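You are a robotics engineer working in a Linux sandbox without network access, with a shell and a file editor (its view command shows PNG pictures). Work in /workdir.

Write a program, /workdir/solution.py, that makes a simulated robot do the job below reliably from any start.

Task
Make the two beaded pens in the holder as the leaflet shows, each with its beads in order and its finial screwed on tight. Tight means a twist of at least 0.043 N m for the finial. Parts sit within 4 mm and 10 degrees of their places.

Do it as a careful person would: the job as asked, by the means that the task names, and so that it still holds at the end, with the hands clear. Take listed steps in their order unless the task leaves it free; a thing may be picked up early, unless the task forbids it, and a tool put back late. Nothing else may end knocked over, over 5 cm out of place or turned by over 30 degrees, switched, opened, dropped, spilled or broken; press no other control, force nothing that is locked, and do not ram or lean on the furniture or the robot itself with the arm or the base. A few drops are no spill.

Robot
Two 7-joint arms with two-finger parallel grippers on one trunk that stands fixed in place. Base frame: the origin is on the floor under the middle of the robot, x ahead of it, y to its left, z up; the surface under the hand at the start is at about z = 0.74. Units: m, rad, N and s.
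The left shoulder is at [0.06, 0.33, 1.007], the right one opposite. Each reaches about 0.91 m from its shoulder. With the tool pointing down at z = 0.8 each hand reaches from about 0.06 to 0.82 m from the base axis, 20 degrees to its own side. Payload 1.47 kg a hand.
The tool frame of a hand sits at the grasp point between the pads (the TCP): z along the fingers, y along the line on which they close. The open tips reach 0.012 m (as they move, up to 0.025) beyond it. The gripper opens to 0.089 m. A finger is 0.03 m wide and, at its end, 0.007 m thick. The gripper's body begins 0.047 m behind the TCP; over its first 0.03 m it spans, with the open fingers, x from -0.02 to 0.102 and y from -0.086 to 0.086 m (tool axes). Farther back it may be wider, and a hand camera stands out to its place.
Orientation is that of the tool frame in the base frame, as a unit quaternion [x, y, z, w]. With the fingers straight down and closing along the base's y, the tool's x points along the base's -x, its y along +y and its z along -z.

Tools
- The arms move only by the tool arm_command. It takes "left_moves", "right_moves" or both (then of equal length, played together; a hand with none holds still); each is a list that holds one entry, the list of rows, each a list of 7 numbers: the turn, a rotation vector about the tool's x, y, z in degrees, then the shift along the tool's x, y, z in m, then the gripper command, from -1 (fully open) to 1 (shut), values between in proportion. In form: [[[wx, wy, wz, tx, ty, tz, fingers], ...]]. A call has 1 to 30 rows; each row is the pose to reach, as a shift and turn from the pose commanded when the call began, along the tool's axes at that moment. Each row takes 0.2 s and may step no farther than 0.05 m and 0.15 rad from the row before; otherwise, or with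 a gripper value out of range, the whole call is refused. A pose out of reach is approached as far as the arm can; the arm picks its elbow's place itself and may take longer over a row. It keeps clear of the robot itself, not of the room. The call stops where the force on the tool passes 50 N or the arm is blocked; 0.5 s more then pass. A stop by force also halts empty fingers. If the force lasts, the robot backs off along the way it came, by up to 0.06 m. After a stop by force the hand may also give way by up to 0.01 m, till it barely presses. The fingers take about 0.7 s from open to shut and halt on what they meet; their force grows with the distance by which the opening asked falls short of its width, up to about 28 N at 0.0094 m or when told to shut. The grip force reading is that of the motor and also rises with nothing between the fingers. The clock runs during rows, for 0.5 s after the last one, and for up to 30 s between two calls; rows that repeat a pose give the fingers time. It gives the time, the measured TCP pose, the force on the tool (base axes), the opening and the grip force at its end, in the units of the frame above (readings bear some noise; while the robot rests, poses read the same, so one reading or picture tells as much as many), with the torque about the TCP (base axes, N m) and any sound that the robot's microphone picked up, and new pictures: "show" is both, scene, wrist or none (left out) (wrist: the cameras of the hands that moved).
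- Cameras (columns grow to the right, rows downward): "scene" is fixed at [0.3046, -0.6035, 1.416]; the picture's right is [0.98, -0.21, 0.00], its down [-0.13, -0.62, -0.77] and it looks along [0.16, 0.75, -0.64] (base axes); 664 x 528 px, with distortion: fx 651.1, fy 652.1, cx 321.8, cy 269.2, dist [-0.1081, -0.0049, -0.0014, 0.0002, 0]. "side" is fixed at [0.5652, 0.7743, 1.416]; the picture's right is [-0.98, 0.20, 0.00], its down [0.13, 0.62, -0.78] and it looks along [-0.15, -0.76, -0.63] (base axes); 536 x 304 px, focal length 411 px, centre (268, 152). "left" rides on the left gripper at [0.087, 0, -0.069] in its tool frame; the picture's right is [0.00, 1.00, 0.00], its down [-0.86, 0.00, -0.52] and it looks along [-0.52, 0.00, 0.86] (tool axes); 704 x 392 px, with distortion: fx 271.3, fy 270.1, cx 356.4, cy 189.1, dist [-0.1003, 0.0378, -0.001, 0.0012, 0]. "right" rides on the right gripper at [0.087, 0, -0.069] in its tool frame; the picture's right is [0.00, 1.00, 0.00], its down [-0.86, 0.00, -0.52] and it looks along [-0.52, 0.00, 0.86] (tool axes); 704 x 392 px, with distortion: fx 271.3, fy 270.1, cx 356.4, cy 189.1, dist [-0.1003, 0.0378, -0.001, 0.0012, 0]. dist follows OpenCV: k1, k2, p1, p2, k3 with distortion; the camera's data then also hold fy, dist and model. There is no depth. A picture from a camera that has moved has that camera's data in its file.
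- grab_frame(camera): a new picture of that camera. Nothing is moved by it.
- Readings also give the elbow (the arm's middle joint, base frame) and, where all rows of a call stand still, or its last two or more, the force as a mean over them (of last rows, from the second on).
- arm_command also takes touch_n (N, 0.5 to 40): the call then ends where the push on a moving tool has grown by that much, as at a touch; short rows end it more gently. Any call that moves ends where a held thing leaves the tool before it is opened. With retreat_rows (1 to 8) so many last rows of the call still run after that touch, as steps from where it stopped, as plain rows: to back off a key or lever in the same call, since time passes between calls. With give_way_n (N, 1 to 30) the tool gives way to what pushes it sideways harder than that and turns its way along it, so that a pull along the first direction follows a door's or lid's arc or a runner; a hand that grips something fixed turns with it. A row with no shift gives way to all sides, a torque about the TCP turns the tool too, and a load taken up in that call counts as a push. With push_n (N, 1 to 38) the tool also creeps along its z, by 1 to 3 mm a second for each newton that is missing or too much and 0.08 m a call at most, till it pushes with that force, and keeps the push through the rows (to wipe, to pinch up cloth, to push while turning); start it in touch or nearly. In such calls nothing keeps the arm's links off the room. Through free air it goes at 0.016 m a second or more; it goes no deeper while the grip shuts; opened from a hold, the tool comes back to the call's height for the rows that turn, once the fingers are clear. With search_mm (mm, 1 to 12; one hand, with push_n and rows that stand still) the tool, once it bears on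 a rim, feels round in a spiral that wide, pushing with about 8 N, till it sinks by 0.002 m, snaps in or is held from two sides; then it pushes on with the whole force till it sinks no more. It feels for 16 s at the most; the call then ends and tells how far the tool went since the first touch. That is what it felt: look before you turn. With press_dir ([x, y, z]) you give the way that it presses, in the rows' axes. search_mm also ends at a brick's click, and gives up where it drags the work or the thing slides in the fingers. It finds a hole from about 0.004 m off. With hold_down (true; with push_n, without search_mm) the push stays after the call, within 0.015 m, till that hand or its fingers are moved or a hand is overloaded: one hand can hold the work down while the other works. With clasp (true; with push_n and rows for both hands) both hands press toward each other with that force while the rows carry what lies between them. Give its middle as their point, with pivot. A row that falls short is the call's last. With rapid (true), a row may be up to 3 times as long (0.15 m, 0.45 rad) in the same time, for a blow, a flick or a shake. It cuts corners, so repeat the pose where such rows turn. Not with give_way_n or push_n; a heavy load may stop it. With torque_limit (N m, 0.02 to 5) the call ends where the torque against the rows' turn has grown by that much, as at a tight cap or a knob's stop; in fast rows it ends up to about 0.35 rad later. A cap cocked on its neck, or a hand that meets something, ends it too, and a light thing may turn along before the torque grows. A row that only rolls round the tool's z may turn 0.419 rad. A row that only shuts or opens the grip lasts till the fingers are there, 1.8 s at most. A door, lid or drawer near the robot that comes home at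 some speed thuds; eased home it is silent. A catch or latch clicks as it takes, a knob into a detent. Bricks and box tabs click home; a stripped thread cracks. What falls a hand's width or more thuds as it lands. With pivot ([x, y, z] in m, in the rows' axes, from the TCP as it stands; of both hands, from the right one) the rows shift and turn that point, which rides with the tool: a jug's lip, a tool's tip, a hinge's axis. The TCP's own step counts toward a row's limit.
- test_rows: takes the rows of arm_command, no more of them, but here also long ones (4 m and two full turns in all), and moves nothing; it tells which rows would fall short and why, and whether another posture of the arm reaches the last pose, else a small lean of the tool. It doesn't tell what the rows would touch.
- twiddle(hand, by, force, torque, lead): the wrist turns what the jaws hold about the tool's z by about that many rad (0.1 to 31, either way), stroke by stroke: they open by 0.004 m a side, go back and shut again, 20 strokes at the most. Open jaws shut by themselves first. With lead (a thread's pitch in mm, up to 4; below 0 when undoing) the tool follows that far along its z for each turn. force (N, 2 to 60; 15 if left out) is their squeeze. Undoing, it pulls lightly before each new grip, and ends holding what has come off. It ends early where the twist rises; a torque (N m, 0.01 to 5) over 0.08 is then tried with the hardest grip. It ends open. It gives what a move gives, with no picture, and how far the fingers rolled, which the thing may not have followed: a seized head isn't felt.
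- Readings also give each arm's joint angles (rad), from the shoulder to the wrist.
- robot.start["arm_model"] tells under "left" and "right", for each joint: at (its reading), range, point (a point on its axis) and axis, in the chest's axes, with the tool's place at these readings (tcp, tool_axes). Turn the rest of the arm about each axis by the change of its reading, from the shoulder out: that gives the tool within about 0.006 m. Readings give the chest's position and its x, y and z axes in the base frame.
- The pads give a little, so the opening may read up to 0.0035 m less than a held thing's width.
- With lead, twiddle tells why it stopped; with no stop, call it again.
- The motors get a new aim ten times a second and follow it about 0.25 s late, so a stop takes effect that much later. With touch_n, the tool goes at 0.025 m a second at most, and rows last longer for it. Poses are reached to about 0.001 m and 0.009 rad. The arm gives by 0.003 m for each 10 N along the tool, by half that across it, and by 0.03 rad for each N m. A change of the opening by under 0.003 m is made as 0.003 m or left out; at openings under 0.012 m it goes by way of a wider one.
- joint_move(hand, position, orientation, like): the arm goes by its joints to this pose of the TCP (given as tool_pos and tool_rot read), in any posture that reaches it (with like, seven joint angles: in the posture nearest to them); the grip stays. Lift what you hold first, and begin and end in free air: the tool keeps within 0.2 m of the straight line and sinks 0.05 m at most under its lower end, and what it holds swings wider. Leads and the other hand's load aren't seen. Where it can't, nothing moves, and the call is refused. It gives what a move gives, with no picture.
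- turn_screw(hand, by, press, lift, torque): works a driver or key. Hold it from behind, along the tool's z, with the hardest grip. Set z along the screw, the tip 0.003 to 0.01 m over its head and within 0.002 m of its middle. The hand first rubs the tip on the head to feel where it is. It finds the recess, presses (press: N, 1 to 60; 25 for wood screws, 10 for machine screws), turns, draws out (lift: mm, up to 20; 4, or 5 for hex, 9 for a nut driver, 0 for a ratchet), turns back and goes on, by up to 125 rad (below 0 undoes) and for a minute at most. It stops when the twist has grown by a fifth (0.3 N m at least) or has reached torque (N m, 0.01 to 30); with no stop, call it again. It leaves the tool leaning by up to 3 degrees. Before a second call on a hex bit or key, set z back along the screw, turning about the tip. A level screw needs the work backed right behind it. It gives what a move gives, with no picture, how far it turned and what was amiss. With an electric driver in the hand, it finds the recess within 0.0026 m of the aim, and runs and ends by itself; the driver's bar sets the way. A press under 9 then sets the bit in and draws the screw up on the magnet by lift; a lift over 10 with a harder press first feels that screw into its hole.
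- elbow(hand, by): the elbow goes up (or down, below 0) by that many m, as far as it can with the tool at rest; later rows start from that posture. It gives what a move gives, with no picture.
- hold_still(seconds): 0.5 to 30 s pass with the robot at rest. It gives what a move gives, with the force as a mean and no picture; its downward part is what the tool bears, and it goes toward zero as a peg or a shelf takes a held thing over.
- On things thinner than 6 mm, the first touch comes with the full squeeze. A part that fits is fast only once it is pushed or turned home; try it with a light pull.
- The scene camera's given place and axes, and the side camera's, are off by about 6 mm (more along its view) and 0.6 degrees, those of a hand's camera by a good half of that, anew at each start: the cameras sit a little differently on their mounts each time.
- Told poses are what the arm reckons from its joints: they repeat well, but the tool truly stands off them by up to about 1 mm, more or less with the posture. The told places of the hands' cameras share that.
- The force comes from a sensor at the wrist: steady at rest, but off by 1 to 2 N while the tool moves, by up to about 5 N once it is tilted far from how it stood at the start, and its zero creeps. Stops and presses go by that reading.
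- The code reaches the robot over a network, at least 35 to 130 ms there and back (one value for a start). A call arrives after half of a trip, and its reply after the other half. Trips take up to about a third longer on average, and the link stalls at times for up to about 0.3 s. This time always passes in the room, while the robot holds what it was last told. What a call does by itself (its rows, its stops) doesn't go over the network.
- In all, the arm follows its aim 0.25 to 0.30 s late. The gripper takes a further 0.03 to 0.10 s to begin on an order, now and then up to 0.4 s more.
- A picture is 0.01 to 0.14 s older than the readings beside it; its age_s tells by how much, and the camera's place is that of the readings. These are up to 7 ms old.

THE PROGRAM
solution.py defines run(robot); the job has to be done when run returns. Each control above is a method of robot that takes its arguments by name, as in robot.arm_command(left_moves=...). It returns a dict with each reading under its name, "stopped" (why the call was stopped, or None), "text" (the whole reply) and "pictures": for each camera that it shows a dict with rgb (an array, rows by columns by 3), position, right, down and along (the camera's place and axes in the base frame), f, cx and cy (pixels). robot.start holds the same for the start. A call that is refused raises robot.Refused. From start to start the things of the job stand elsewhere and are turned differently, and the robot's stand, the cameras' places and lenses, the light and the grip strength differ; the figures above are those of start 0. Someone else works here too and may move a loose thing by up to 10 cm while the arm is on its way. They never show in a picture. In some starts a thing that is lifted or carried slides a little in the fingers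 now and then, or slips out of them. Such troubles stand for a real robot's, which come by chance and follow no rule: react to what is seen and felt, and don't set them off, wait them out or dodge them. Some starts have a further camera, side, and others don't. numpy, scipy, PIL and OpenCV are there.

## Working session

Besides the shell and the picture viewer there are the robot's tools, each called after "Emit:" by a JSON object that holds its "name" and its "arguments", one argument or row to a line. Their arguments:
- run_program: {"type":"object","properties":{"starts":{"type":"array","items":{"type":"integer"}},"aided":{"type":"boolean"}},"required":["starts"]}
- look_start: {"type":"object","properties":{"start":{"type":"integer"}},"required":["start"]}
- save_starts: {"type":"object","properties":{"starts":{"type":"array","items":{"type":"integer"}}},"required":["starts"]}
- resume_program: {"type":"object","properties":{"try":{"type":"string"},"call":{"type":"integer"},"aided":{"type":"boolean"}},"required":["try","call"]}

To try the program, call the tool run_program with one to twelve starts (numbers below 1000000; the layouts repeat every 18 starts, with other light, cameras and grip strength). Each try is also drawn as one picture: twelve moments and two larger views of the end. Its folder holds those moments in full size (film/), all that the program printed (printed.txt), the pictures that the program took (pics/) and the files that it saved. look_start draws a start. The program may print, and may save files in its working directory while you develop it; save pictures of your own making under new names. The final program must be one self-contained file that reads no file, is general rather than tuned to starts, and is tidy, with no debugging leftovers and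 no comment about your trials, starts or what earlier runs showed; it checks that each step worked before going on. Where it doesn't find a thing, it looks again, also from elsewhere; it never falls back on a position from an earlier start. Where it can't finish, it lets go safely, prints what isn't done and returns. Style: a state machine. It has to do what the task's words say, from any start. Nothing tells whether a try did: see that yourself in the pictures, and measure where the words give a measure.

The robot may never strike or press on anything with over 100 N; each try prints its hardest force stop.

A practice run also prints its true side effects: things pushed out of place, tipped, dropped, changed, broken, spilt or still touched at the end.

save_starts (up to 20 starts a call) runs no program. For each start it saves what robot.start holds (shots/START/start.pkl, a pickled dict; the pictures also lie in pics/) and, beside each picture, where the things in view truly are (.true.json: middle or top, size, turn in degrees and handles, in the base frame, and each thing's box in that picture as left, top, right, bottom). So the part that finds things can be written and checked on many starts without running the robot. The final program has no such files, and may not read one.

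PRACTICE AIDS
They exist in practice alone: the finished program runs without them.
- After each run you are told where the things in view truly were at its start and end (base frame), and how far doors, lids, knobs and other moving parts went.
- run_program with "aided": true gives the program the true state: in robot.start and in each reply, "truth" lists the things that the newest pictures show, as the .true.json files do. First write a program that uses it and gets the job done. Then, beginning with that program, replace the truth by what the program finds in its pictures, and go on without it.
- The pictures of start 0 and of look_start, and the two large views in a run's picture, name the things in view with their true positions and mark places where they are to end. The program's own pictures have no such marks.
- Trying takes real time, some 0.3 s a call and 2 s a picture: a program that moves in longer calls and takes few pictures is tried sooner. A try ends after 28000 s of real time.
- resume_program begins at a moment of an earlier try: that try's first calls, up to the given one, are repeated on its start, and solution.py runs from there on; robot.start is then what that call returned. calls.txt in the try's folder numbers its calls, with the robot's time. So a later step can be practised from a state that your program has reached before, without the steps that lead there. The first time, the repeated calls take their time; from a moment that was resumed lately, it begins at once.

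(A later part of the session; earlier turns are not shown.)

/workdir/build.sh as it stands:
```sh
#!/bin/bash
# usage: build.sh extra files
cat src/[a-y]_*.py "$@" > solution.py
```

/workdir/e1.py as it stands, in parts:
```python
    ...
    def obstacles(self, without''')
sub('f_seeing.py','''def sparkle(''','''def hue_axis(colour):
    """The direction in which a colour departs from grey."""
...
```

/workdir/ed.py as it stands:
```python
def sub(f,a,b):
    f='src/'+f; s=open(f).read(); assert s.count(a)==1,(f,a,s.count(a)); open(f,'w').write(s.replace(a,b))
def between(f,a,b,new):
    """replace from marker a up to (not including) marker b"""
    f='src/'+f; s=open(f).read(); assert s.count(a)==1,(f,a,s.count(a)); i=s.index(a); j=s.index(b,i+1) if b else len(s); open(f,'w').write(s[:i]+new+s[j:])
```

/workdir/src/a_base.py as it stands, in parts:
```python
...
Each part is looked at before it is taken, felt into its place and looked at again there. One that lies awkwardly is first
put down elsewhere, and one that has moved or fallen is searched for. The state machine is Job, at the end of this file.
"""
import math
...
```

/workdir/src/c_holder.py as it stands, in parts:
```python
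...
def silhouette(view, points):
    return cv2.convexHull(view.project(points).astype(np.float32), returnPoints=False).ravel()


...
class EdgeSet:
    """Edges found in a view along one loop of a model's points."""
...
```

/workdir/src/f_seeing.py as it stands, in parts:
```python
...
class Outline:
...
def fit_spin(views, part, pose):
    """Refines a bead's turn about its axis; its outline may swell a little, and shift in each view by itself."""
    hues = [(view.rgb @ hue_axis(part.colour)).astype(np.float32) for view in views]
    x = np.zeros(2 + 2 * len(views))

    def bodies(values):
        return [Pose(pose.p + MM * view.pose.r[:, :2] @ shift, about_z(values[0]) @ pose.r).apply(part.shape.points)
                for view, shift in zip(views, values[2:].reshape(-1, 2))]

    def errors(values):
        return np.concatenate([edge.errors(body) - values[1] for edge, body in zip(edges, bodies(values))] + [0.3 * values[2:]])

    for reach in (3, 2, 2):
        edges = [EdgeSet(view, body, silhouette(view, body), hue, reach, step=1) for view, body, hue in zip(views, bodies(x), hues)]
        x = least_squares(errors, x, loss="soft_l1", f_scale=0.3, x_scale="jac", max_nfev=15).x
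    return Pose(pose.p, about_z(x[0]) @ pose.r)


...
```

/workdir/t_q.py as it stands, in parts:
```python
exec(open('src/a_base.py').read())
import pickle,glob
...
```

```bash
cd /workdir && python - <<'E'
from ed import *
sub('f_seeing.py','''        edges = [EdgeSet(view, body, silhouette(view, body), hue, reach, step=1) for view, body, hue in zip(views, bodies(x), hues)]
''','''        edges = [EdgeSet(view, body, silhouette(view, body), hue, reach, step=1)
                 for view, body, hue in zip(views, bodies(x), hues)]
''')
sub('a_base.py','''put down elsewhere, and one that has moved or fallen is searched for. The state machine is Job, at the end of this file.
''','''put down elsewhere, and one that has moved or fallen is searched for. Last, beads with corners that have spun on their rods
are turned back. The state machine is Job, at the end of this file.
''')
E
./build.sh && python -c "import solution" && awk 'length>130{print FILENAME": "FNR}' src/*.py; for s in 119 123 125 126; do echo == $s; grep -E "gauge|square" runs/043_start$s/out.txt; done
```

```text
== 119
# gauge green cube (right pen) right 876 pic 88 call 357
# gauge orange hexagon (left pen) right 889 pic 92 call 365
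== 123
# gauge green cube (right pen) left 880 pic 85 call 340
# gauge orange hexagon (left pen) left 889 pic 89 call 348
== 125
# gauge green cube (right pen) right 914 pic 84 call 348
# square green cube (right pen) right 932 pic 88 call 357
# gauge green cube (right pen) left 954 pic 88 call 367
# gauge orange hexagon (left pen) left 968 pic 92 call 376
== 126
# gauge green cube (right pen) left 843 pic 83 call 325
# gauge orange hexagon (left pen) left 851 pic 87 call 333
```

View /workdir/runs/043_start119/film.png

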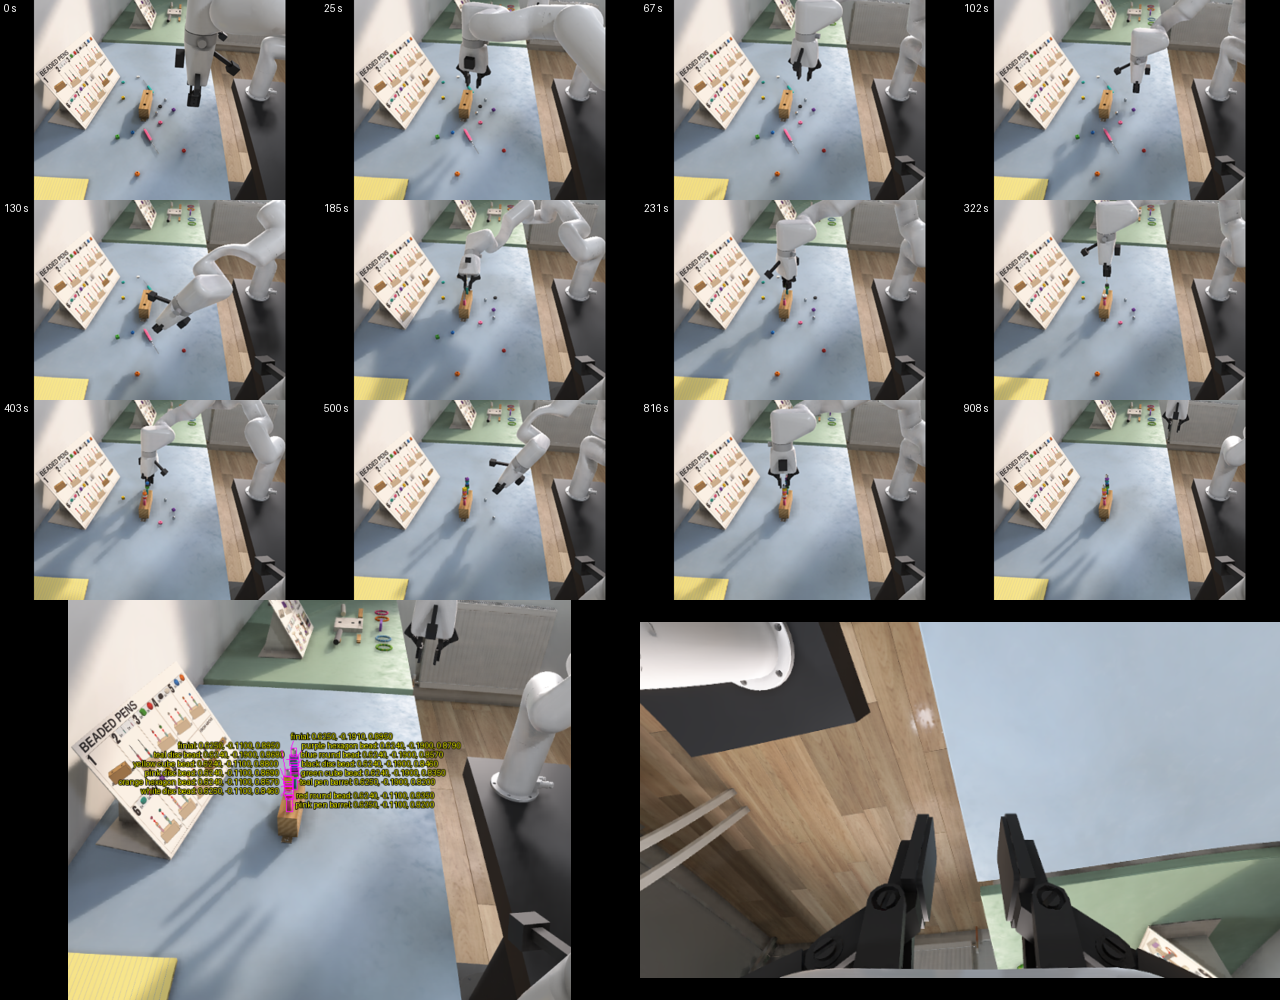

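Emit:
{"name": "run_program", "arguments": {
  "starts": [127,128,129,130,131,132,133,134,135,136,137,138]
}}

```text
start 127: the program ran to its end; ended at 937 s after 384 calls; force stops 0; side effects: none; picture: runs/044_start127/film.png
truly, at the start (base frame, m): pink pen barrel middle [0.584, 0.16, 0.745], turned -63.0 degrees; red round bead middle [0.694, -0.146, 0.747], turned -58.0 degrees; white disc bead middle [0.38, -0.005, 0.744], turned -42.0 degrees; orange hexagon bead middle [0.633, 0.052, 0.747], turned 42.0 degrees; pink disc bead middle [0.583, -0.167, 0.744], turned -121.0 degrees; yellow cube bead middle [0.476, -0.147, 0.747], turned 3.0 degrees; teal pen barrel middle [0.513, -0.246, 0.745], turned 109.0 degrees; green cube bead middle [0.469, 0.215, 0.747], turned -150.0 degrees; black disc bead middle [0.661, -0.057, 0.744], turned 127.0 degrees; blue round bead middle [0.681, 0.231, 0.747], turned 119.0 degrees; teal disc bead middle [0.617, -0.239, 0.744], turned -74.0 degrees; purple hexagon bead middle [0.464, 0.095, 0.747], turned 153.0 degrees; finial middle [0.517, 0.081, 0.748], turned -89.0 degrees; finial middle [0.585, -0.074, 0.748], turned -83.0 degrees
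truly, at the end (base frame, m): pink pen barrel middle [0.525, -0.01, 0.82], turned -3.0 degrees; red round bead middle [0.524, -0.01, 0.835], turned -109.0 degrees; white disc bead middle [0.524, -0.009, 0.846], turned -93.0 degrees; orange hexagon bead middle [0.524, -0.009, 0.857], turned 86.0 degrees; pink disc bead middle [0.525, -0.009, 0.869], turned -128.0 degrees; yellow cube bead middle [0.525, -0.009, 0.88], turned 88.0 degrees; teal pen barrel middle [0.525, -0.09, 0.82], turned -2.0 degrees; green cube bead middle [0.524, -0.089, 0.835], turned 177.0 degrees; black disc bead middle [0.524, -0.089, 0.846], turned 64.0 degrees; blue round bead middle [0.524, -0.089, 0.857], turned 94.0 degrees; teal disc bead middle [0.524, -0.089, 0.868], turned -93.0 degrees; purple hexagon bead middle [0.524, -0.089, 0.879], turned 87.0 degrees; finial middle [0.525, -0.01, 0.895], turned -153.0 degrees; finial middle [0.524, -0.089, 0.895], turned -36.0 degrees
Both pens are made.

start 128: the program ran to its end; ended at 910 s after 366 calls; force stops 0; side effects: none; picture: runs/044_start128/film.png
truly, at the start (base frame, m): pink pen barrel middle [0.47, 0.107, 0.745], turned -93.0 degrees; red round bead middle [0.613, -0.146, 0.747], turned 24.0 degrees; white disc bead middle [0.525, 0.023, 0.744], turned -54.0 degrees; orange hexagon bead middle [0.529, 0.116, 0.747], turned -71.0 degrees; pink disc bead middle [0.462, -0.348, 0.744], turned 7.0 degrees; yellow cube bead middle [0.343, -0.048, 0.747], turned -28.0 degrees; teal pen barrel middle [0.598, -0.309, 0.745], turned 52.0 degrees; green cube bead middle [0.549, 0.163, 0.747], turned -121.0 degrees; black disc bead middle [0.652, -0.022, 0.744], turned 44.0 degrees; blue round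 bead middle [0.372, -0.194, 0.747], turned 32.0 degrees; teal disc bead middle [0.432, -0.145, 0.744], turned 119.0 degrees; purple hexagon bead middle [0.415, 0.013, 0.747], turned -104.0 degrees; finial middle [0.61, -0.216, 0.748], turned 126.0 degrees; finial middle [0.468, -0.021, 0.748], turned -140.0 degrees
truly, at the end (base frame, m): pink pen barrel middle [0.525, -0.06, 0.82], turned -1.0 degrees; red round bead middle [0.524, -0.059, 0.835], turned -13.0 degrees; white disc bead middle [0.524, -0.059, 0.846], turned -152.0 degrees; orange hexagon bead middle [0.524, -0.06, 0.857], turned -91.0 degrees; pink disc bead middle [0.525, -0.059, 0.869], turned 7.0 degrees; yellow cube bead middle [0.525, -0.059, 0.88], turned -2.0 degrees; teal pen barrel middle [0.525, -0.14, 0.82], turned -2.0 degrees; green cube bead middle [0.525, -0.139, 0.835], turned 179.0 degrees; black disc bead middle [0.524, -0.139, 0.846], turned -33.0 degrees; blue round bead middle [0.524, -0.139, 0.857], turned 7.0 degrees; teal disc bead middle [0.524, -0.139, 0.868], turned 148.0 degrees; purple hexagon bead middle [0.524, -0.139, 0.879], turned -152.0 degrees; finial middle [0.524, -0.059, 0.895], turned 110.0 degrees; finial middle [0.525, -0.139, 0.895], turned -142.0 degrees
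Both pens are made.

start 129: the program ran to its end; ended at 881 s after 342 calls; force stops 0; side effects: none; picture: runs/044_start129/film.png
truly, at the start (base frame, m): pink pen barrel middle [0.456, 0.124, 0.745], turned -93.0 degrees; red round bead middle [0.324, 0.049, 0.747], turned 179.0 degrees; white disc bead middle [0.398, -0.052, 0.744], turned -55.0 degrees; orange hexagon bead middle [0.614, 0.026, 0.747], turned 42.0 degrees; pink disc bead middle [0.571, -0.115, 0.744], turned -102.0 degrees; yellow cube bead middle [0.587, -0.207, 0.747], turned 26.0 degrees; teal pen barrel middle [0.42, -0.197, 0.745], turned 120.0 degrees; green cube bead middle [0.626, -0.047, 0.747], turned 126.0 degrees; black disc bead middle [0.573, 0.098, 0.744], turned 71.0 degrees; blue round bead middle [0.69, 0.015, 0.747], turned 122.0 degrees; teal disc bead middle [0.693, -0.036, 0.744], turned 15.0 degrees; purple hexagon bead middle [0.452, -0.041, 0.747], turned 76.0 degrees; finial middle [0.622, -0.092, 0.748], turned -101.0 degrees; finial middle [0.565, 0.047, 0.748], turned 99.0 degrees
truly, at the end (base frame, m): pink pen barrel middle [0.525, -0.01, 0.82], turned -3.0 degrees; red round bead middle [0.524, -0.01, 0.835], turned 120.0 degrees; white disc bead middle [0.524, -0.01, 0.846], turned -17.0 degrees; orange hexagon bead middle [0.524, -0.01, 0.857], turned 26.0 degrees; pink disc bead middle [0.524, -0.01, 0.869], turned -122.0 degrees; yellow cube bead middle [0.524, -0.01, 0.88], turned 85.0 degrees; teal pen barrel middle [0.525, -0.09, 0.82], turned -2.0 degrees; green cube bead middle [0.524, -0.09, 0.835], turned 180.0 degrees; black disc bead middle [0.525, -0.09, 0.846], turned 88.0 degrees; blue round bead middle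 [0.525, -0.09, 0.857], turned -89.0 degrees; teal disc bead middle [0.525, -0.09, 0.868], turned -152.0 degrees; purple hexagon bead middle [0.525, -0.09, 0.879], turned -90.0 degrees; finial middle [0.525, -0.01, 0.895], turned -129.0 degrees; finial middle [0.526, -0.09, 0.895], turned -173.0 degrees
Both pens are made.

start 130: the program ran to its end; ended at 888 s after 342 calls; force stops 0; side effects: none; picture: runs/044_start130/film.png
truly, at the start (base frame, m): pink pen barrel middle [0.438, 0.105, 0.745], turned -104.0 degrees; red round bead middle [0.48, 0.215, 0.747], turned -177.0 degrees; white disc bead middle [0.532, -0.316, 0.744], turned -17.0 degrees; orange hexagon bead middle [0.595, 0.13, 0.747], turned 174.0 degrees; pink disc bead middle [0.784, -0.321, 0.744], turned -4.0 degrees; yellow cube bead middle [0.423, -0.167, 0.747], turned -120.0 degrees; teal pen barrel middle [0.6, -0.248, 0.745], turned 94.0 degrees; green cube bead middle [0.474, 0.0, 0.747], turned -125.0 degrees; black disc bead middle [0.533, -0.371, 0.744], turned 105.0 degrees; blue round bead middle [0.662, -0.203, 0.747], turned -137.0 degrees; teal disc bead middle [0.684, -0.124, 0.744], turned 81.0 degrees; purple hexagon bead middle [0.619, 0.2, 0.747], turned 128.0 degrees; finial middle [0.648, -0.096, 0.748], turned -5.0 degrees; finial middle [0.72, -0.053, 0.748], turned -144.0 degrees
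truly, at the end (base frame, m): pink pen barrel middle [0.575, -0.01, 0.82], turned 87.0 degrees; red round bead middle [0.576, -0.01, 0.835], turned -166.0 degrees; white disc bead middle [0.575, -0.009, 0.846], turned -21.0 degrees; orange hexagon bead middle [0.575, -0.009, 0.857], turned -154.0 degrees; pink disc bead middle [0.575, -0.009, 0.869], turned -11.0 degrees; yellow cube bead middle [0.575, -0.009, 0.88], turned -93.0 degrees; teal pen barrel middle [0.575, -0.09, 0.82], turned -4.0 degrees; green cube bead middle [0.575, -0.09, 0.835], turned 176.0 degrees; black disc bead middle [0.575, -0.089, 0.846], turned 99.0 degrees; blue round bead middle [0.575, -0.089, 0.857], turned -158.0 degrees; teal disc bead middle [0.575, -0.09, 0.868], turned 95.0 degrees; purple hexagon bead middle [0.575, -0.09, 0.879], turned 147.0 degrees; finial middle [0.575, -0.09, 0.895], turned -38.0 degrees
Both pens are made.

start 131: the program ran to its end; ended at 871 s after 343 calls; force stops 0; side effects: none; picture: runs/044_start131/film.png
truly, at the start (base frame, m): pink pen barrel middle [0.522, 0.252, 0.745], turned -86.0 degrees; red round bead middle [0.621, 0.246, 0.747], turned 6.0 degrees; orange hexagon bead middle [0.448, 0.047, 0.747], turned 120.0 degrees; pink disc bead middle [0.569, -0.155, 0.744], turned 77.0 degrees; yellow cube bead middle [0.643, -0.225, 0.747], turned 115.0 degrees; teal pen barrel middle [0.504, -0.198, 0.745], turned 88.0 degrees; green cube bead middle [0.687, -0.001, 0.747], turned 146.0 degrees; black disc bead middle [0.423, -0.01, 0.744], turned -20.0 degrees; blue round bead middle [0.662, 0.374, 0.747], turned 127.0 degrees; teal disc bead middle [0.425, -0.129, 0.744], turned -83.0 degrees; purple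 hexagon bead middle [0.598, -0.057, 0.747], turned -32.0 degrees; finial middle [0.617, 0.382, 0.748], turned -94.0 degrees; finial middle [0.604, 0.203, 0.748], turned 129.0 degrees
truly, at the end (base frame, m): pink pen barrel middle [0.525, 0.09, 0.82], turned -4.0 degrees; red round bead middle [0.524, 0.09, 0.835], turned 15.0 degrees; white disc bead middle [0.524, 0.09, 0.846], turned 123.0 degrees; orange hexagon bead middle [0.525, 0.091, 0.857], turned -93.0 degrees; pink disc bead middle [0.525, 0.091, 0.869], turned 56.0 degrees; yellow cube bead middle [0.525, 0.09, 0.88], turned 175.0 degrees; teal pen barrel middle [0.525, 0.01, 0.82], turned -2.0 degrees; green cube bead middle [0.526, 0.009, 0.835], turned 88.0 degrees; black disc bead middle [0.526, 0.01, 0.846], turned 20.0 degrees; blue round bead middle [0.525, 0.009, 0.857], turned 124.0 degrees; teal disc bead middle [0.525, 0.009, 0.868], turned -40.0 degrees; purple hexagon bead middle [0.525, 0.009, 0.879], turned -32.0 degrees; finial middle [0.525, 0.09, 0.895], turned -98.0 degrees; finial middle [0.526, 0.01, 0.895], turned 143.0 degrees
Both pens are made.

start 132: the program ran to its end; ended at 929 s after 398 calls; force stops 0; side effects: none; picture: runs/044_start132/film.png
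truly, at the start (base frame, m): pink pen barrel middle [0.488, 0.082, 0.745], turned -97.0 degrees; red round bead middle [0.484, -0.043, 0.747], turned -14.0 degrees; white disc bead middle [0.499, -0.401, 0.744], turned 1.0 degrees; orange hexagon bead middle [0.316, 0.008, 0.747], turned -75.0 degrees; pink disc bead middle [0.394, -0.379, 0.744], turned 138.0 degrees; yellow cube bead middle [0.701, -0.171, 0.747], turned 168.0 degrees; teal pen barrel middle [0.606, -0.247, 0.745], turned 114.0 degrees; green cube bead middle [0.666, 0.04, 0.747], turned 50.0 degrees; black disc bead middle [0.392, -0.203, 0.744], turned 140.0 degrees; blue round bead middle [0.596, -0.045, 0.747], turned -57.0 degrees; teal disc bead middle [0.478, -0.444, 0.744], turned -16.0 degrees; purple hexagon bead middle [0.465, 0.21, 0.747], turned 66.0 degrees; finial middle [0.718, 0.017, 0.748], turned -1.0 degrees; finial middle [0.587, -0.148, 0.748], turned -83.0 degrees
truly, at the end (base frame, m): pink pen barrel middle [0.525, -0.11, 0.82], turned 0.0 degrees; red round bead middle [0.524, -0.111, 0.835], turned 0.0 degrees; white disc bead middle [0.524, -0.111, 0.846], turned 15.0 degrees; orange hexagon bead middle [0.525, -0.111, 0.857], turned -150.0 degrees; pink disc bead middle [0.525, -0.111, 0.869], turned 156.0 degrees; yellow cube bead middle [0.525, -0.111, 0.88], turned 91.0 degrees; teal pen barrel middle [0.525, -0.19, 0.82], turned -2.0 degrees; green cube bead middle [0.524, -0.191, 0.835], turned 86.0 degrees; black disc bead middle [0.525, -0.191, 0.846], turned 122.0 degrees; blue round bead middle [0.524, -0.19, 0.857], turned -92.0 degrees; teal disc bead middle [0.524, -0.191, 0.868], turned -4.0 degrees; purple hexagon bead middle [0.525, -0.19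, 0.879], turned 32.0 degrees; finial middle [0.525, -0.111, 0.895], turned -28.0 degrees; finial middle [0.525, -0.19, 0.895], turned -101.0 degrees
Both pens are made.

start 133: the program ran to its end; ended at 879 s after 336 calls; force stops 0; side effects: none; picture: runs/044_start133/film.png
truly, at the start (base frame, m): pink pen barrel middle [0.543, 0.244, 0.745], turned -123.0 degrees; red round bead middle [0.628, 0.203, 0.747], turned -139.0 degrees; white disc bead middle [0.659, 0.051, 0.744], turned 22.0 degrees; orange hexagon bead middle [0.388, 0.038, 0.747], turned -76.0 degrees; pink disc bead middle [0.625, 0.005, 0.744], turned 38.0 degrees; yellow cube bead middle [0.482, -0.22, 0.747], turned -110.0 degrees; teal pen barrel middle [0.589, -0.08, 0.745], turned 88.0 degrees; green cube bead middle [0.514, 0.143, 0.747], turned -139.0 degrees; black disc bead middle [0.447, 0.158, 0.744], turned -9.0 degrees; blue round bead middle [0.595, 0.072, 0.747], turned -27.0 degrees; teal disc bead middle [0.427, -0.161, 0.744], turned 119.0 degrees; purple hexagon bead middle [0.697, 0.334, 0.747], turned 52.0 degrees; finial middle [0.466, -0.017, 0.748], turned 175.0 degrees; finial middle [0.563, -0.303, 0.748], turned -151.0 degrees
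truly, at the end (base frame, m): pink pen barrel middle [0.525, 0.04, 0.82], turned -4.0 degrees; red round bead middle [0.525, 0.04, 0.835], turned -130.0 degrees; white disc bead middle [0.526, 0.04, 0.846], turned 62.0 degrees; orange hexagon bead middle [0.525, 0.04, 0.857], turned -34.0 degrees; pink disc bead middle [0.525, 0.04, 0.869], turned 63.0 degrees; yellow cube bead middle [0.525, 0.04, 0.88], turned -92.0 degrees; teal pen barrel middle [0.525, -0.04, 0.82], turned -4.0 degrees; green cube bead middle [0.526, -0.04, 0.835], turned 176.0 degrees; black disc bead middle [0.526, -0.04, 0.846], turned 14.0 degrees; blue round bead middle [0.525, -0.04, 0.857], turned 87.0 degrees; teal disc bead middle [0.525, -0.04, 0.868], turned 174.0 degrees; purple hexagon bead middle [0.525, -0.04, 0.879], turned 26.0 degrees; finial middle [0.525, -0.04, 0.895], turned 126.0 degrees; finial middle [0.525, 0.04, 0.895], turned -152.0 degrees
Both pens are made.

start 134: the program ran to its end; ended at 960 s after 371 calls; force stops 0; side effects: none; picture: runs/044_start134/film.png
truly, at the start (base frame, m): pink pen barrel middle [0.44, 0.202, 0.745], turned -84.0 degrees; red round bead middle [0.643, 0.212, 0.747], turned -40.0 degrees; white disc bead middle [0.725, 0.006, 0.744], turned 36.0 degrees; orange hexagon bead middle [0.523, 0.088, 0.747], turned -44.0 degrees; pink disc bead middle [0.639, 0.164, 0.744], turned 142.0 degrees; yellow cube bead middle [0.403, 0.015, 0.747], turned -26.0 degrees; teal pen barrel middle [0.569, -0.222, 0.745], turned 109.0 degrees; green cube bead middle [0.593, 0.134, 0.747], turned -110.0 degrees; black disc bead middle [0.608, -0.03, 0.744], turned 41.0 degrees; blue round bead middle [0.646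, -0.102, 0.747], turned 167.0 degrees; teal disc bead middle [0.486, -0.089, 0.744], turned 66.0 degrees; purple hexagon bead middle [0.685, 0.225, 0.747], turned -13.0 degrees; finial middle [0.723, 0.148, 0.748], turned 27.0 degrees; finial middle [0.462, -0.187, 0.748], turned 20.0 degrees
truly, at the end (base frame, m): pink pen barrel middle [0.575, 0.04, 0.82], turned -4.0 degrees; red round bead middle [0.575, 0.04, 0.835], turned -45.0 degrees; white disc bead middle [0.575, 0.04, 0.846], turned 12.0 degrees; orange hexagon bead middle [0.575, 0.04, 0.857], turned -95.0 degrees; pink disc bead middle [0.575, 0.04, 0.869], turned 155.0 degrees; yellow cube bead middle [0.575, 0.039, 0.88], turned -4.0 degrees; teal pen barrel middle [0.575, -0.04, 0.82], turned -2.0 degrees; green cube bead middle [0.576, -0.04, 0.835], turned -92.0 degrees; black disc bead middle [0.575, -0.04, 0.846], turned 22.0 degrees; blue round bead middle [0.575, -0.04, 0.857], turned 154.0 degrees; teal disc bead middle [0.575, -0.04, 0.868], turned 62.0 degrees; purple hexagon bead middle [0.575, -0.04, 0.879], turned -31.0 degrees; finial middle [0.576, -0.04, 0.895], turned 70.0 degrees; finial middle [0.575, 0.04, 0.895], turned 2.0 degrees
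Both pens are made.

start 135: the program ran to its end; ended at 903 s after 362 calls; force stops 0; side effects: none; picture: runs/044_start135/film.png
truly, at the start (base frame, m): pink pen barrel middle [0.562, 0.207, 0.745], turned -58.0 degrees; red round bead middle [0.683, 0.042, 0.747], turned -139.0 degrees; white disc bead middle [0.618, 0.091, 0.744], turned 69.0 degrees; orange hexagon bead middle [0.639, 0.293, 0.747], turned -90.0 degrees; pink disc bead middle [0.384, -0.091, 0.744], turned -34.0 degrees; yellow cube bead middle [0.726, -0.072, 0.747], turned 167.0 degrees; teal pen barrel middle [0.567, -0.202, 0.745], turned 85.0 degrees; green cube bead middle [0.479, 0.1, 0.747], turned 2.0 degrees; black disc bead middle [0.495, -0.161, 0.744], turned -165.0 degrees; blue round bead middle [0.724, -0.154, 0.747], turned 41.0 degrees; teal disc bead middle [0.458, -0.228, 0.744], turned 78.0 degrees; purple hexagon bead middle [0.457, 0.058, 0.747], turned -155.0 degrees; finial middle [0.737, -0.027, 0.748], turned -140.0 degrees; finial middle [0.38, -0.001, 0.748], turned 52.0 degrees
truly, at the end (base frame, m): pink pen barrel middle [0.575, 0.04, 0.82], turned 86.0 degrees; red round bead middle [0.575, 0.04, 0.835], turned -113.0 degrees; white disc bead middle [0.575, 0.041, 0.846], turned 89.0 degrees; orange hexagon bead middle [0.574, 0.04, 0.857], turned -94.0 degrees; pink disc bead middle [0.575, 0.04, 0.869], turned -55.0 degrees; yellow cube bead middle [0.575, 0.04, 0.88], turned -91.0 degrees; teal pen barrel middle [0.575, -0.04, 0.82], turned -4.0 degrees; green cube bead middle [0.576, -0.04, 0.835], turned -4.0 degrees; black disc bead middle [0.576, -0.04, 0.846], turned 176.0 degrees; blue round bead middle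 [0.574, -0.04, 0.857], turned -9.0 degrees; teal disc bead middle [0.575, -0.039, 0.868], turned 50.0 degrees; purple hexagon bead middle [0.575, -0.04, 0.879], turned 147.0 degrees; finial middle [0.575, -0.04, 0.895], turned -94.0 degrees; finial middle [0.575, 0.04, 0.895], turned 4.0 degrees
Both pens are made.

start 136: the program ran to its end; ended at 940 s after 358 calls; force stops 0; side effects: none; picture: runs/044_start136/film.png
truly, at the start (base frame, m): pink pen barrel middle [0.619, 0.124, 0.745], turned -62.0 degrees; red round bead middle [0.707, -0.181, 0.747], turned -80.0 degrees; white disc bead middle [0.637, -0.35, 0.744], turned 81.0 degrees; orange hexagon bead middle [0.419, 0.063, 0.747], turned -18.0 degrees; pink disc bead middle [0.659, -0.224, 0.744], turned 180.0 degrees; yellow cube bead middle [0.547, -0.183, 0.747], turned -71.0 degrees; teal pen barrel middle [0.445, -0.249, 0.745], turned 118.0 degrees; green cube bead middle [0.726, -0.083, 0.747], turned 113.0 degrees; black disc bead middle [0.507, 0.017, 0.744], turned -78.0 degrees; blue round bead middle [0.776, -0.269, 0.747], turned -102.0 degrees; teal disc bead middle [0.603, -0.18, 0.744], turned 108.0 degrees; purple hexagon bead middle [0.584, 0.004, 0.747], turned -148.0 degrees; finial middle [0.535, -0.08, 0.748], turned 8.0 degrees; finial middle [0.709, -0.145, 0.748], turned -137.0 degrees
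truly, at the end (base frame, m): pink pen barrel middle [0.625, -0.06, 0.82], turned -93.0 degrees; red round bead middle [0.625, -0.06, 0.835], turned -9.0 degrees; white disc bead middle [0.625, -0.06, 0.846], turned 81.0 degrees; orange hexagon bead middle [0.626, -0.061, 0.857], turned -93.0 degrees; pink disc bead middle [0.625, -0.061, 0.869], turned -155.0 degrees; yellow cube bead middle [0.625, -0.061, 0.88], turned -92.0 degrees; teal pen barrel middle [0.625, -0.14, 0.82], turned 87.0 degrees; green cube bead middle [0.625, -0.14, 0.835], turned 177.0 degrees; black disc bead middle [0.624, -0.14, 0.846], turned -128.0 degrees; blue round bead middle [0.624, -0.14, 0.857], turned -104.0 degrees; teal disc bead middle [0.624, -0.14, 0.868], turned 87.0 degrees; purple hexagon bead middle [0.624, -0.14, 0.879], turned 146.0 degrees; finial middle [0.625, -0.14, 0.895], turned -40.0 degrees; finial middle [0.625, -0.06, 0.895], turned -96.0 degrees
Both pens are made.

start 137: the program ran to its end; ended at 897 s after 374 calls; force stops 0; side effects: none; picture: runs/044_start137/film.png
truly, at the start (base frame, m): pink pen barrel middle [0.578, 0.047, 0.745], turned -58.0 degrees; red round bead middle [0.444, 0.086, 0.747], turned -144.0 degrees; white disc bead middle [0.709, -0.405, 0.744], turned 176.0 degrees; orange hexagon bead middle [0.604, 0.207, 0.747], turned 158.0 degrees; pink disc bead middle [0.549, -0.058, 0.744], turned 138.0 degrees; yellow cube bead middle [0.749, -0.204, 0.747], turned -14.0 degrees; teal pen barrel middle [0.638, -0.314, 0.745], turned 121.0 degrees; green cube bead middle [0.715, 0.048, 0.747], turned 76.0 degrees; black disc bead middle [0.56, -0.166, 0.744], turned 68.0 degrees; blue round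 bead middle [0.658, 0.017, 0.747], turned -35.0 degrees; teal disc bead middle [0.782, -0.342, 0.744], turned -113.0 degrees; purple hexagon bead middle [0.495, -0.145, 0.747], turned 80.0 degrees; finial middle [0.571, -0.112, 0.748], turned 90.0 degrees; finial middle [0.539, -0.212, 0.748], turned 158.0 degrees
truly, at the end (base frame, m): pink pen barrel middle [0.625, -0.11, 0.82], turned 86.0 degrees; red round bead middle [0.626, -0.109, 0.835], turned 164.0 degrees; white disc bead middle [0.625, -0.109, 0.846], turned 171.0 degrees; orange hexagon bead middle [0.625, -0.109, 0.857], turned 87.0 degrees; pink disc bead middle [0.625, -0.109, 0.869], turned 123.0 degrees; yellow cube bead middle [0.625, -0.109, 0.88], turned -1.0 degrees; teal pen barrel middle [0.625, -0.19, 0.82], turned 87.0 degrees; green cube bead middle [0.626, -0.189, 0.835], turned 88.0 degrees; black disc bead middle [0.625, -0.189, 0.846], turned 35.0 degrees; blue round bead middle [0.625, -0.189, 0.857], turned -67.0 degrees; teal disc bead middle [0.625, -0.189, 0.868], turned -119.0 degrees; purple hexagon bead middle [0.625, -0.189, 0.879], turned 26.0 degrees; finial middle [0.625, -0.189, 0.895], turned 57.0 degrees; finial middle [0.625, -0.11, 0.895], turned -176.0 degrees
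Both pens are made.

start 138: the program ran to its end; ended at 881 s after 349 calls; force stops 0; side effects: none; picture: runs/044_start138/film.png
truly, at the start (base frame, m): pink pen barrel middle [0.376, 0.144, 0.745], turned -76.0 degrees; red round bead middle [0.644, 0.058, 0.747], turned -105.0 degrees; white disc bead middle [0.65, -0.069, 0.744], turned 31.0 degrees; orange hexagon bead middle [0.487, 0.259, 0.747], turned 143.0 degrees; pink disc bead middle [0.586, -0.053, 0.744], turned 18.0 degrees; yellow cube bead middle [0.643, -0.226, 0.747], turned -134.0 degrees; teal pen barrel middle [0.468, -0.189, 0.745], turned 93.0 degrees; green cube bead middle [0.589, -0.014, 0.747], turned 88.0 degrees; black disc bead middle [0.36, -0.198, 0.744], turned 49.0 degrees; blue round bead middle [0.594, -0.104, 0.747], turned -85.0 degrees; teal disc bead middle [0.659, 0.012, 0.744], turned -79.0 degrees; purple hexagon bead middle [0.602, 0.237, 0.747], turned -110.0 degrees; finial middle [0.373, 0.32, 0.748], turned -126.0 degrees; finial middle [0.35, -0.081, 0.748], turned 110.0 degrees; leaflet middle [0.847, 0.002, 0.873], turned -85.0 degrees
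truly, at the end (base frame, m): pink pen barrel middle [0.525, 0.04, 0.82], turned -3.0 degrees; red round bead middle [0.524, 0.04, 0.835], turned -80.0 degrees; white disc bead middle [0.524, 0.04, 0.846], turned -4.0 degrees; orange hexagon bead middle [0.524, 0.04, 0.857], turned 145.0 degrees; pink disc bead middle [0.524, 0.04, 0.869], turned 1.0 degrees; yellow cube bead middle [0.524, 0.04, 0.88], turned -93.0 degrees; teal pen barrel middle [0.525, -0.04, 0.82], turned -3.0 degrees; green cube bead middle [0.524, -0.04, 0.835], turned 175.0 degrees; black disc bead middle [0.524, -0.04, 0.846], turned 103.0 degrees; blue round bead middle [0.524, -0.04, 0.857], turned -101.0 degrees; teal disc bead middle [0.524, -0.04, 0.868], turned -56.0 degrees; purple hexagon bead middle [0.524, -0.04, 0.879], turned -95.0 degrees; finial middle [0.525, 0.04, 0.895], turned -112.0 degrees; finial middle [0.525, -0.04, 0.895], turned 64.0 degrees
Both pens are made.
```

View /workdir/runs/044_start130/film.png

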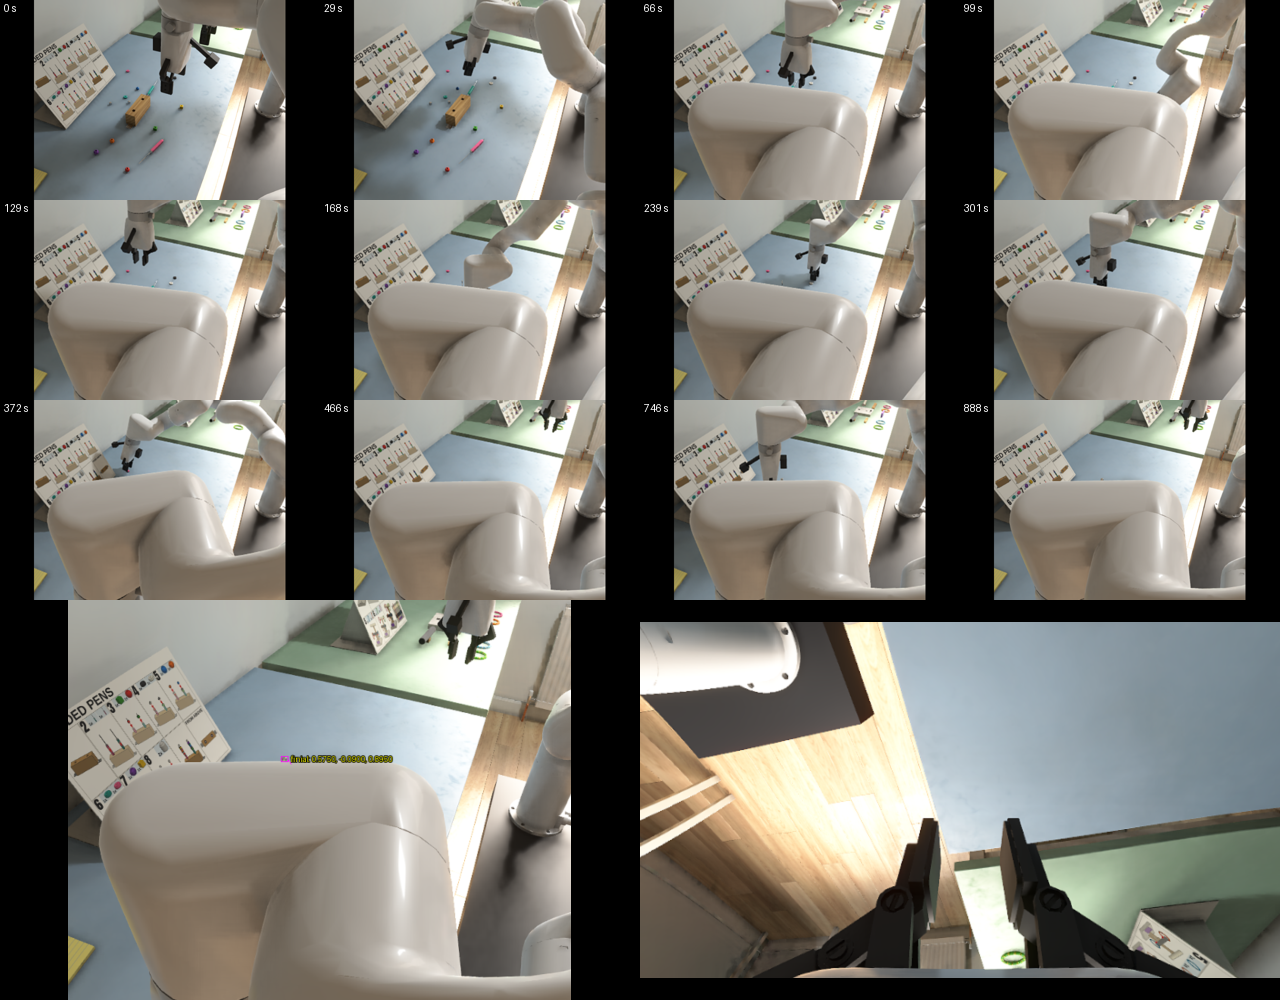

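```bash
cd /workdir; ls runs/044_start130 runs/044_start130/film; ls runs/044_start130/pics | tail -8; grep -n -i twiddle runs/044_start130/calls.txt | cut -c1-400
```

```text
runs/044_start130:
calls.txt
film
film.png
pics
printed.txt
solution.py

runs/044_start130/film:
00_0s.png
01_29s.png
02_66s.png
03_99s.png
04_129s.png
05_168s.png
06_239s.png
07_301s.png
08_372s.png
09_466s.png
10_746s.png
11_888s.png
383_right.json
383_right.png
385_right.json
385_right.png
387_right.json
387_right.png
389_right.json
389_right.png
291:291 553.1 s twiddle
293:293 602.8 s twiddle
295:295 650.8 s twiddle
296:296 663.8 s twiddle
317:317 745.8 s twiddle
319:319 796.1 s twiddle
321:321 843.6 s twiddle
322:322 856.7 s twiddle
```

```bash
cd /workdir && cat > t80.py <<'E'
import sys,glob,cv2,numpy as np
tiles=[]
for d in sorted(glob.glob('runs/%s_start*'%sys.argv[1])):
    f=sorted(glob.glob(d+'/pics/*.png'))[-2]
    im=cv2.imread(f)[70:392,192:512]
    cv2.putText(im,d.split('start')[1],(4,20),0,0.7,(0,0,255),2)
    tiles.append(im)
while len(tiles)%4: tiles.append(tiles[0]*0)
cv2.imwrite('tmp/a.png',np.vstack([np.hstack(tiles[i:i+4]) for i in range(0,len(tiles),4)]))
E
python t80.py 044
```

```text
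(no output)
```

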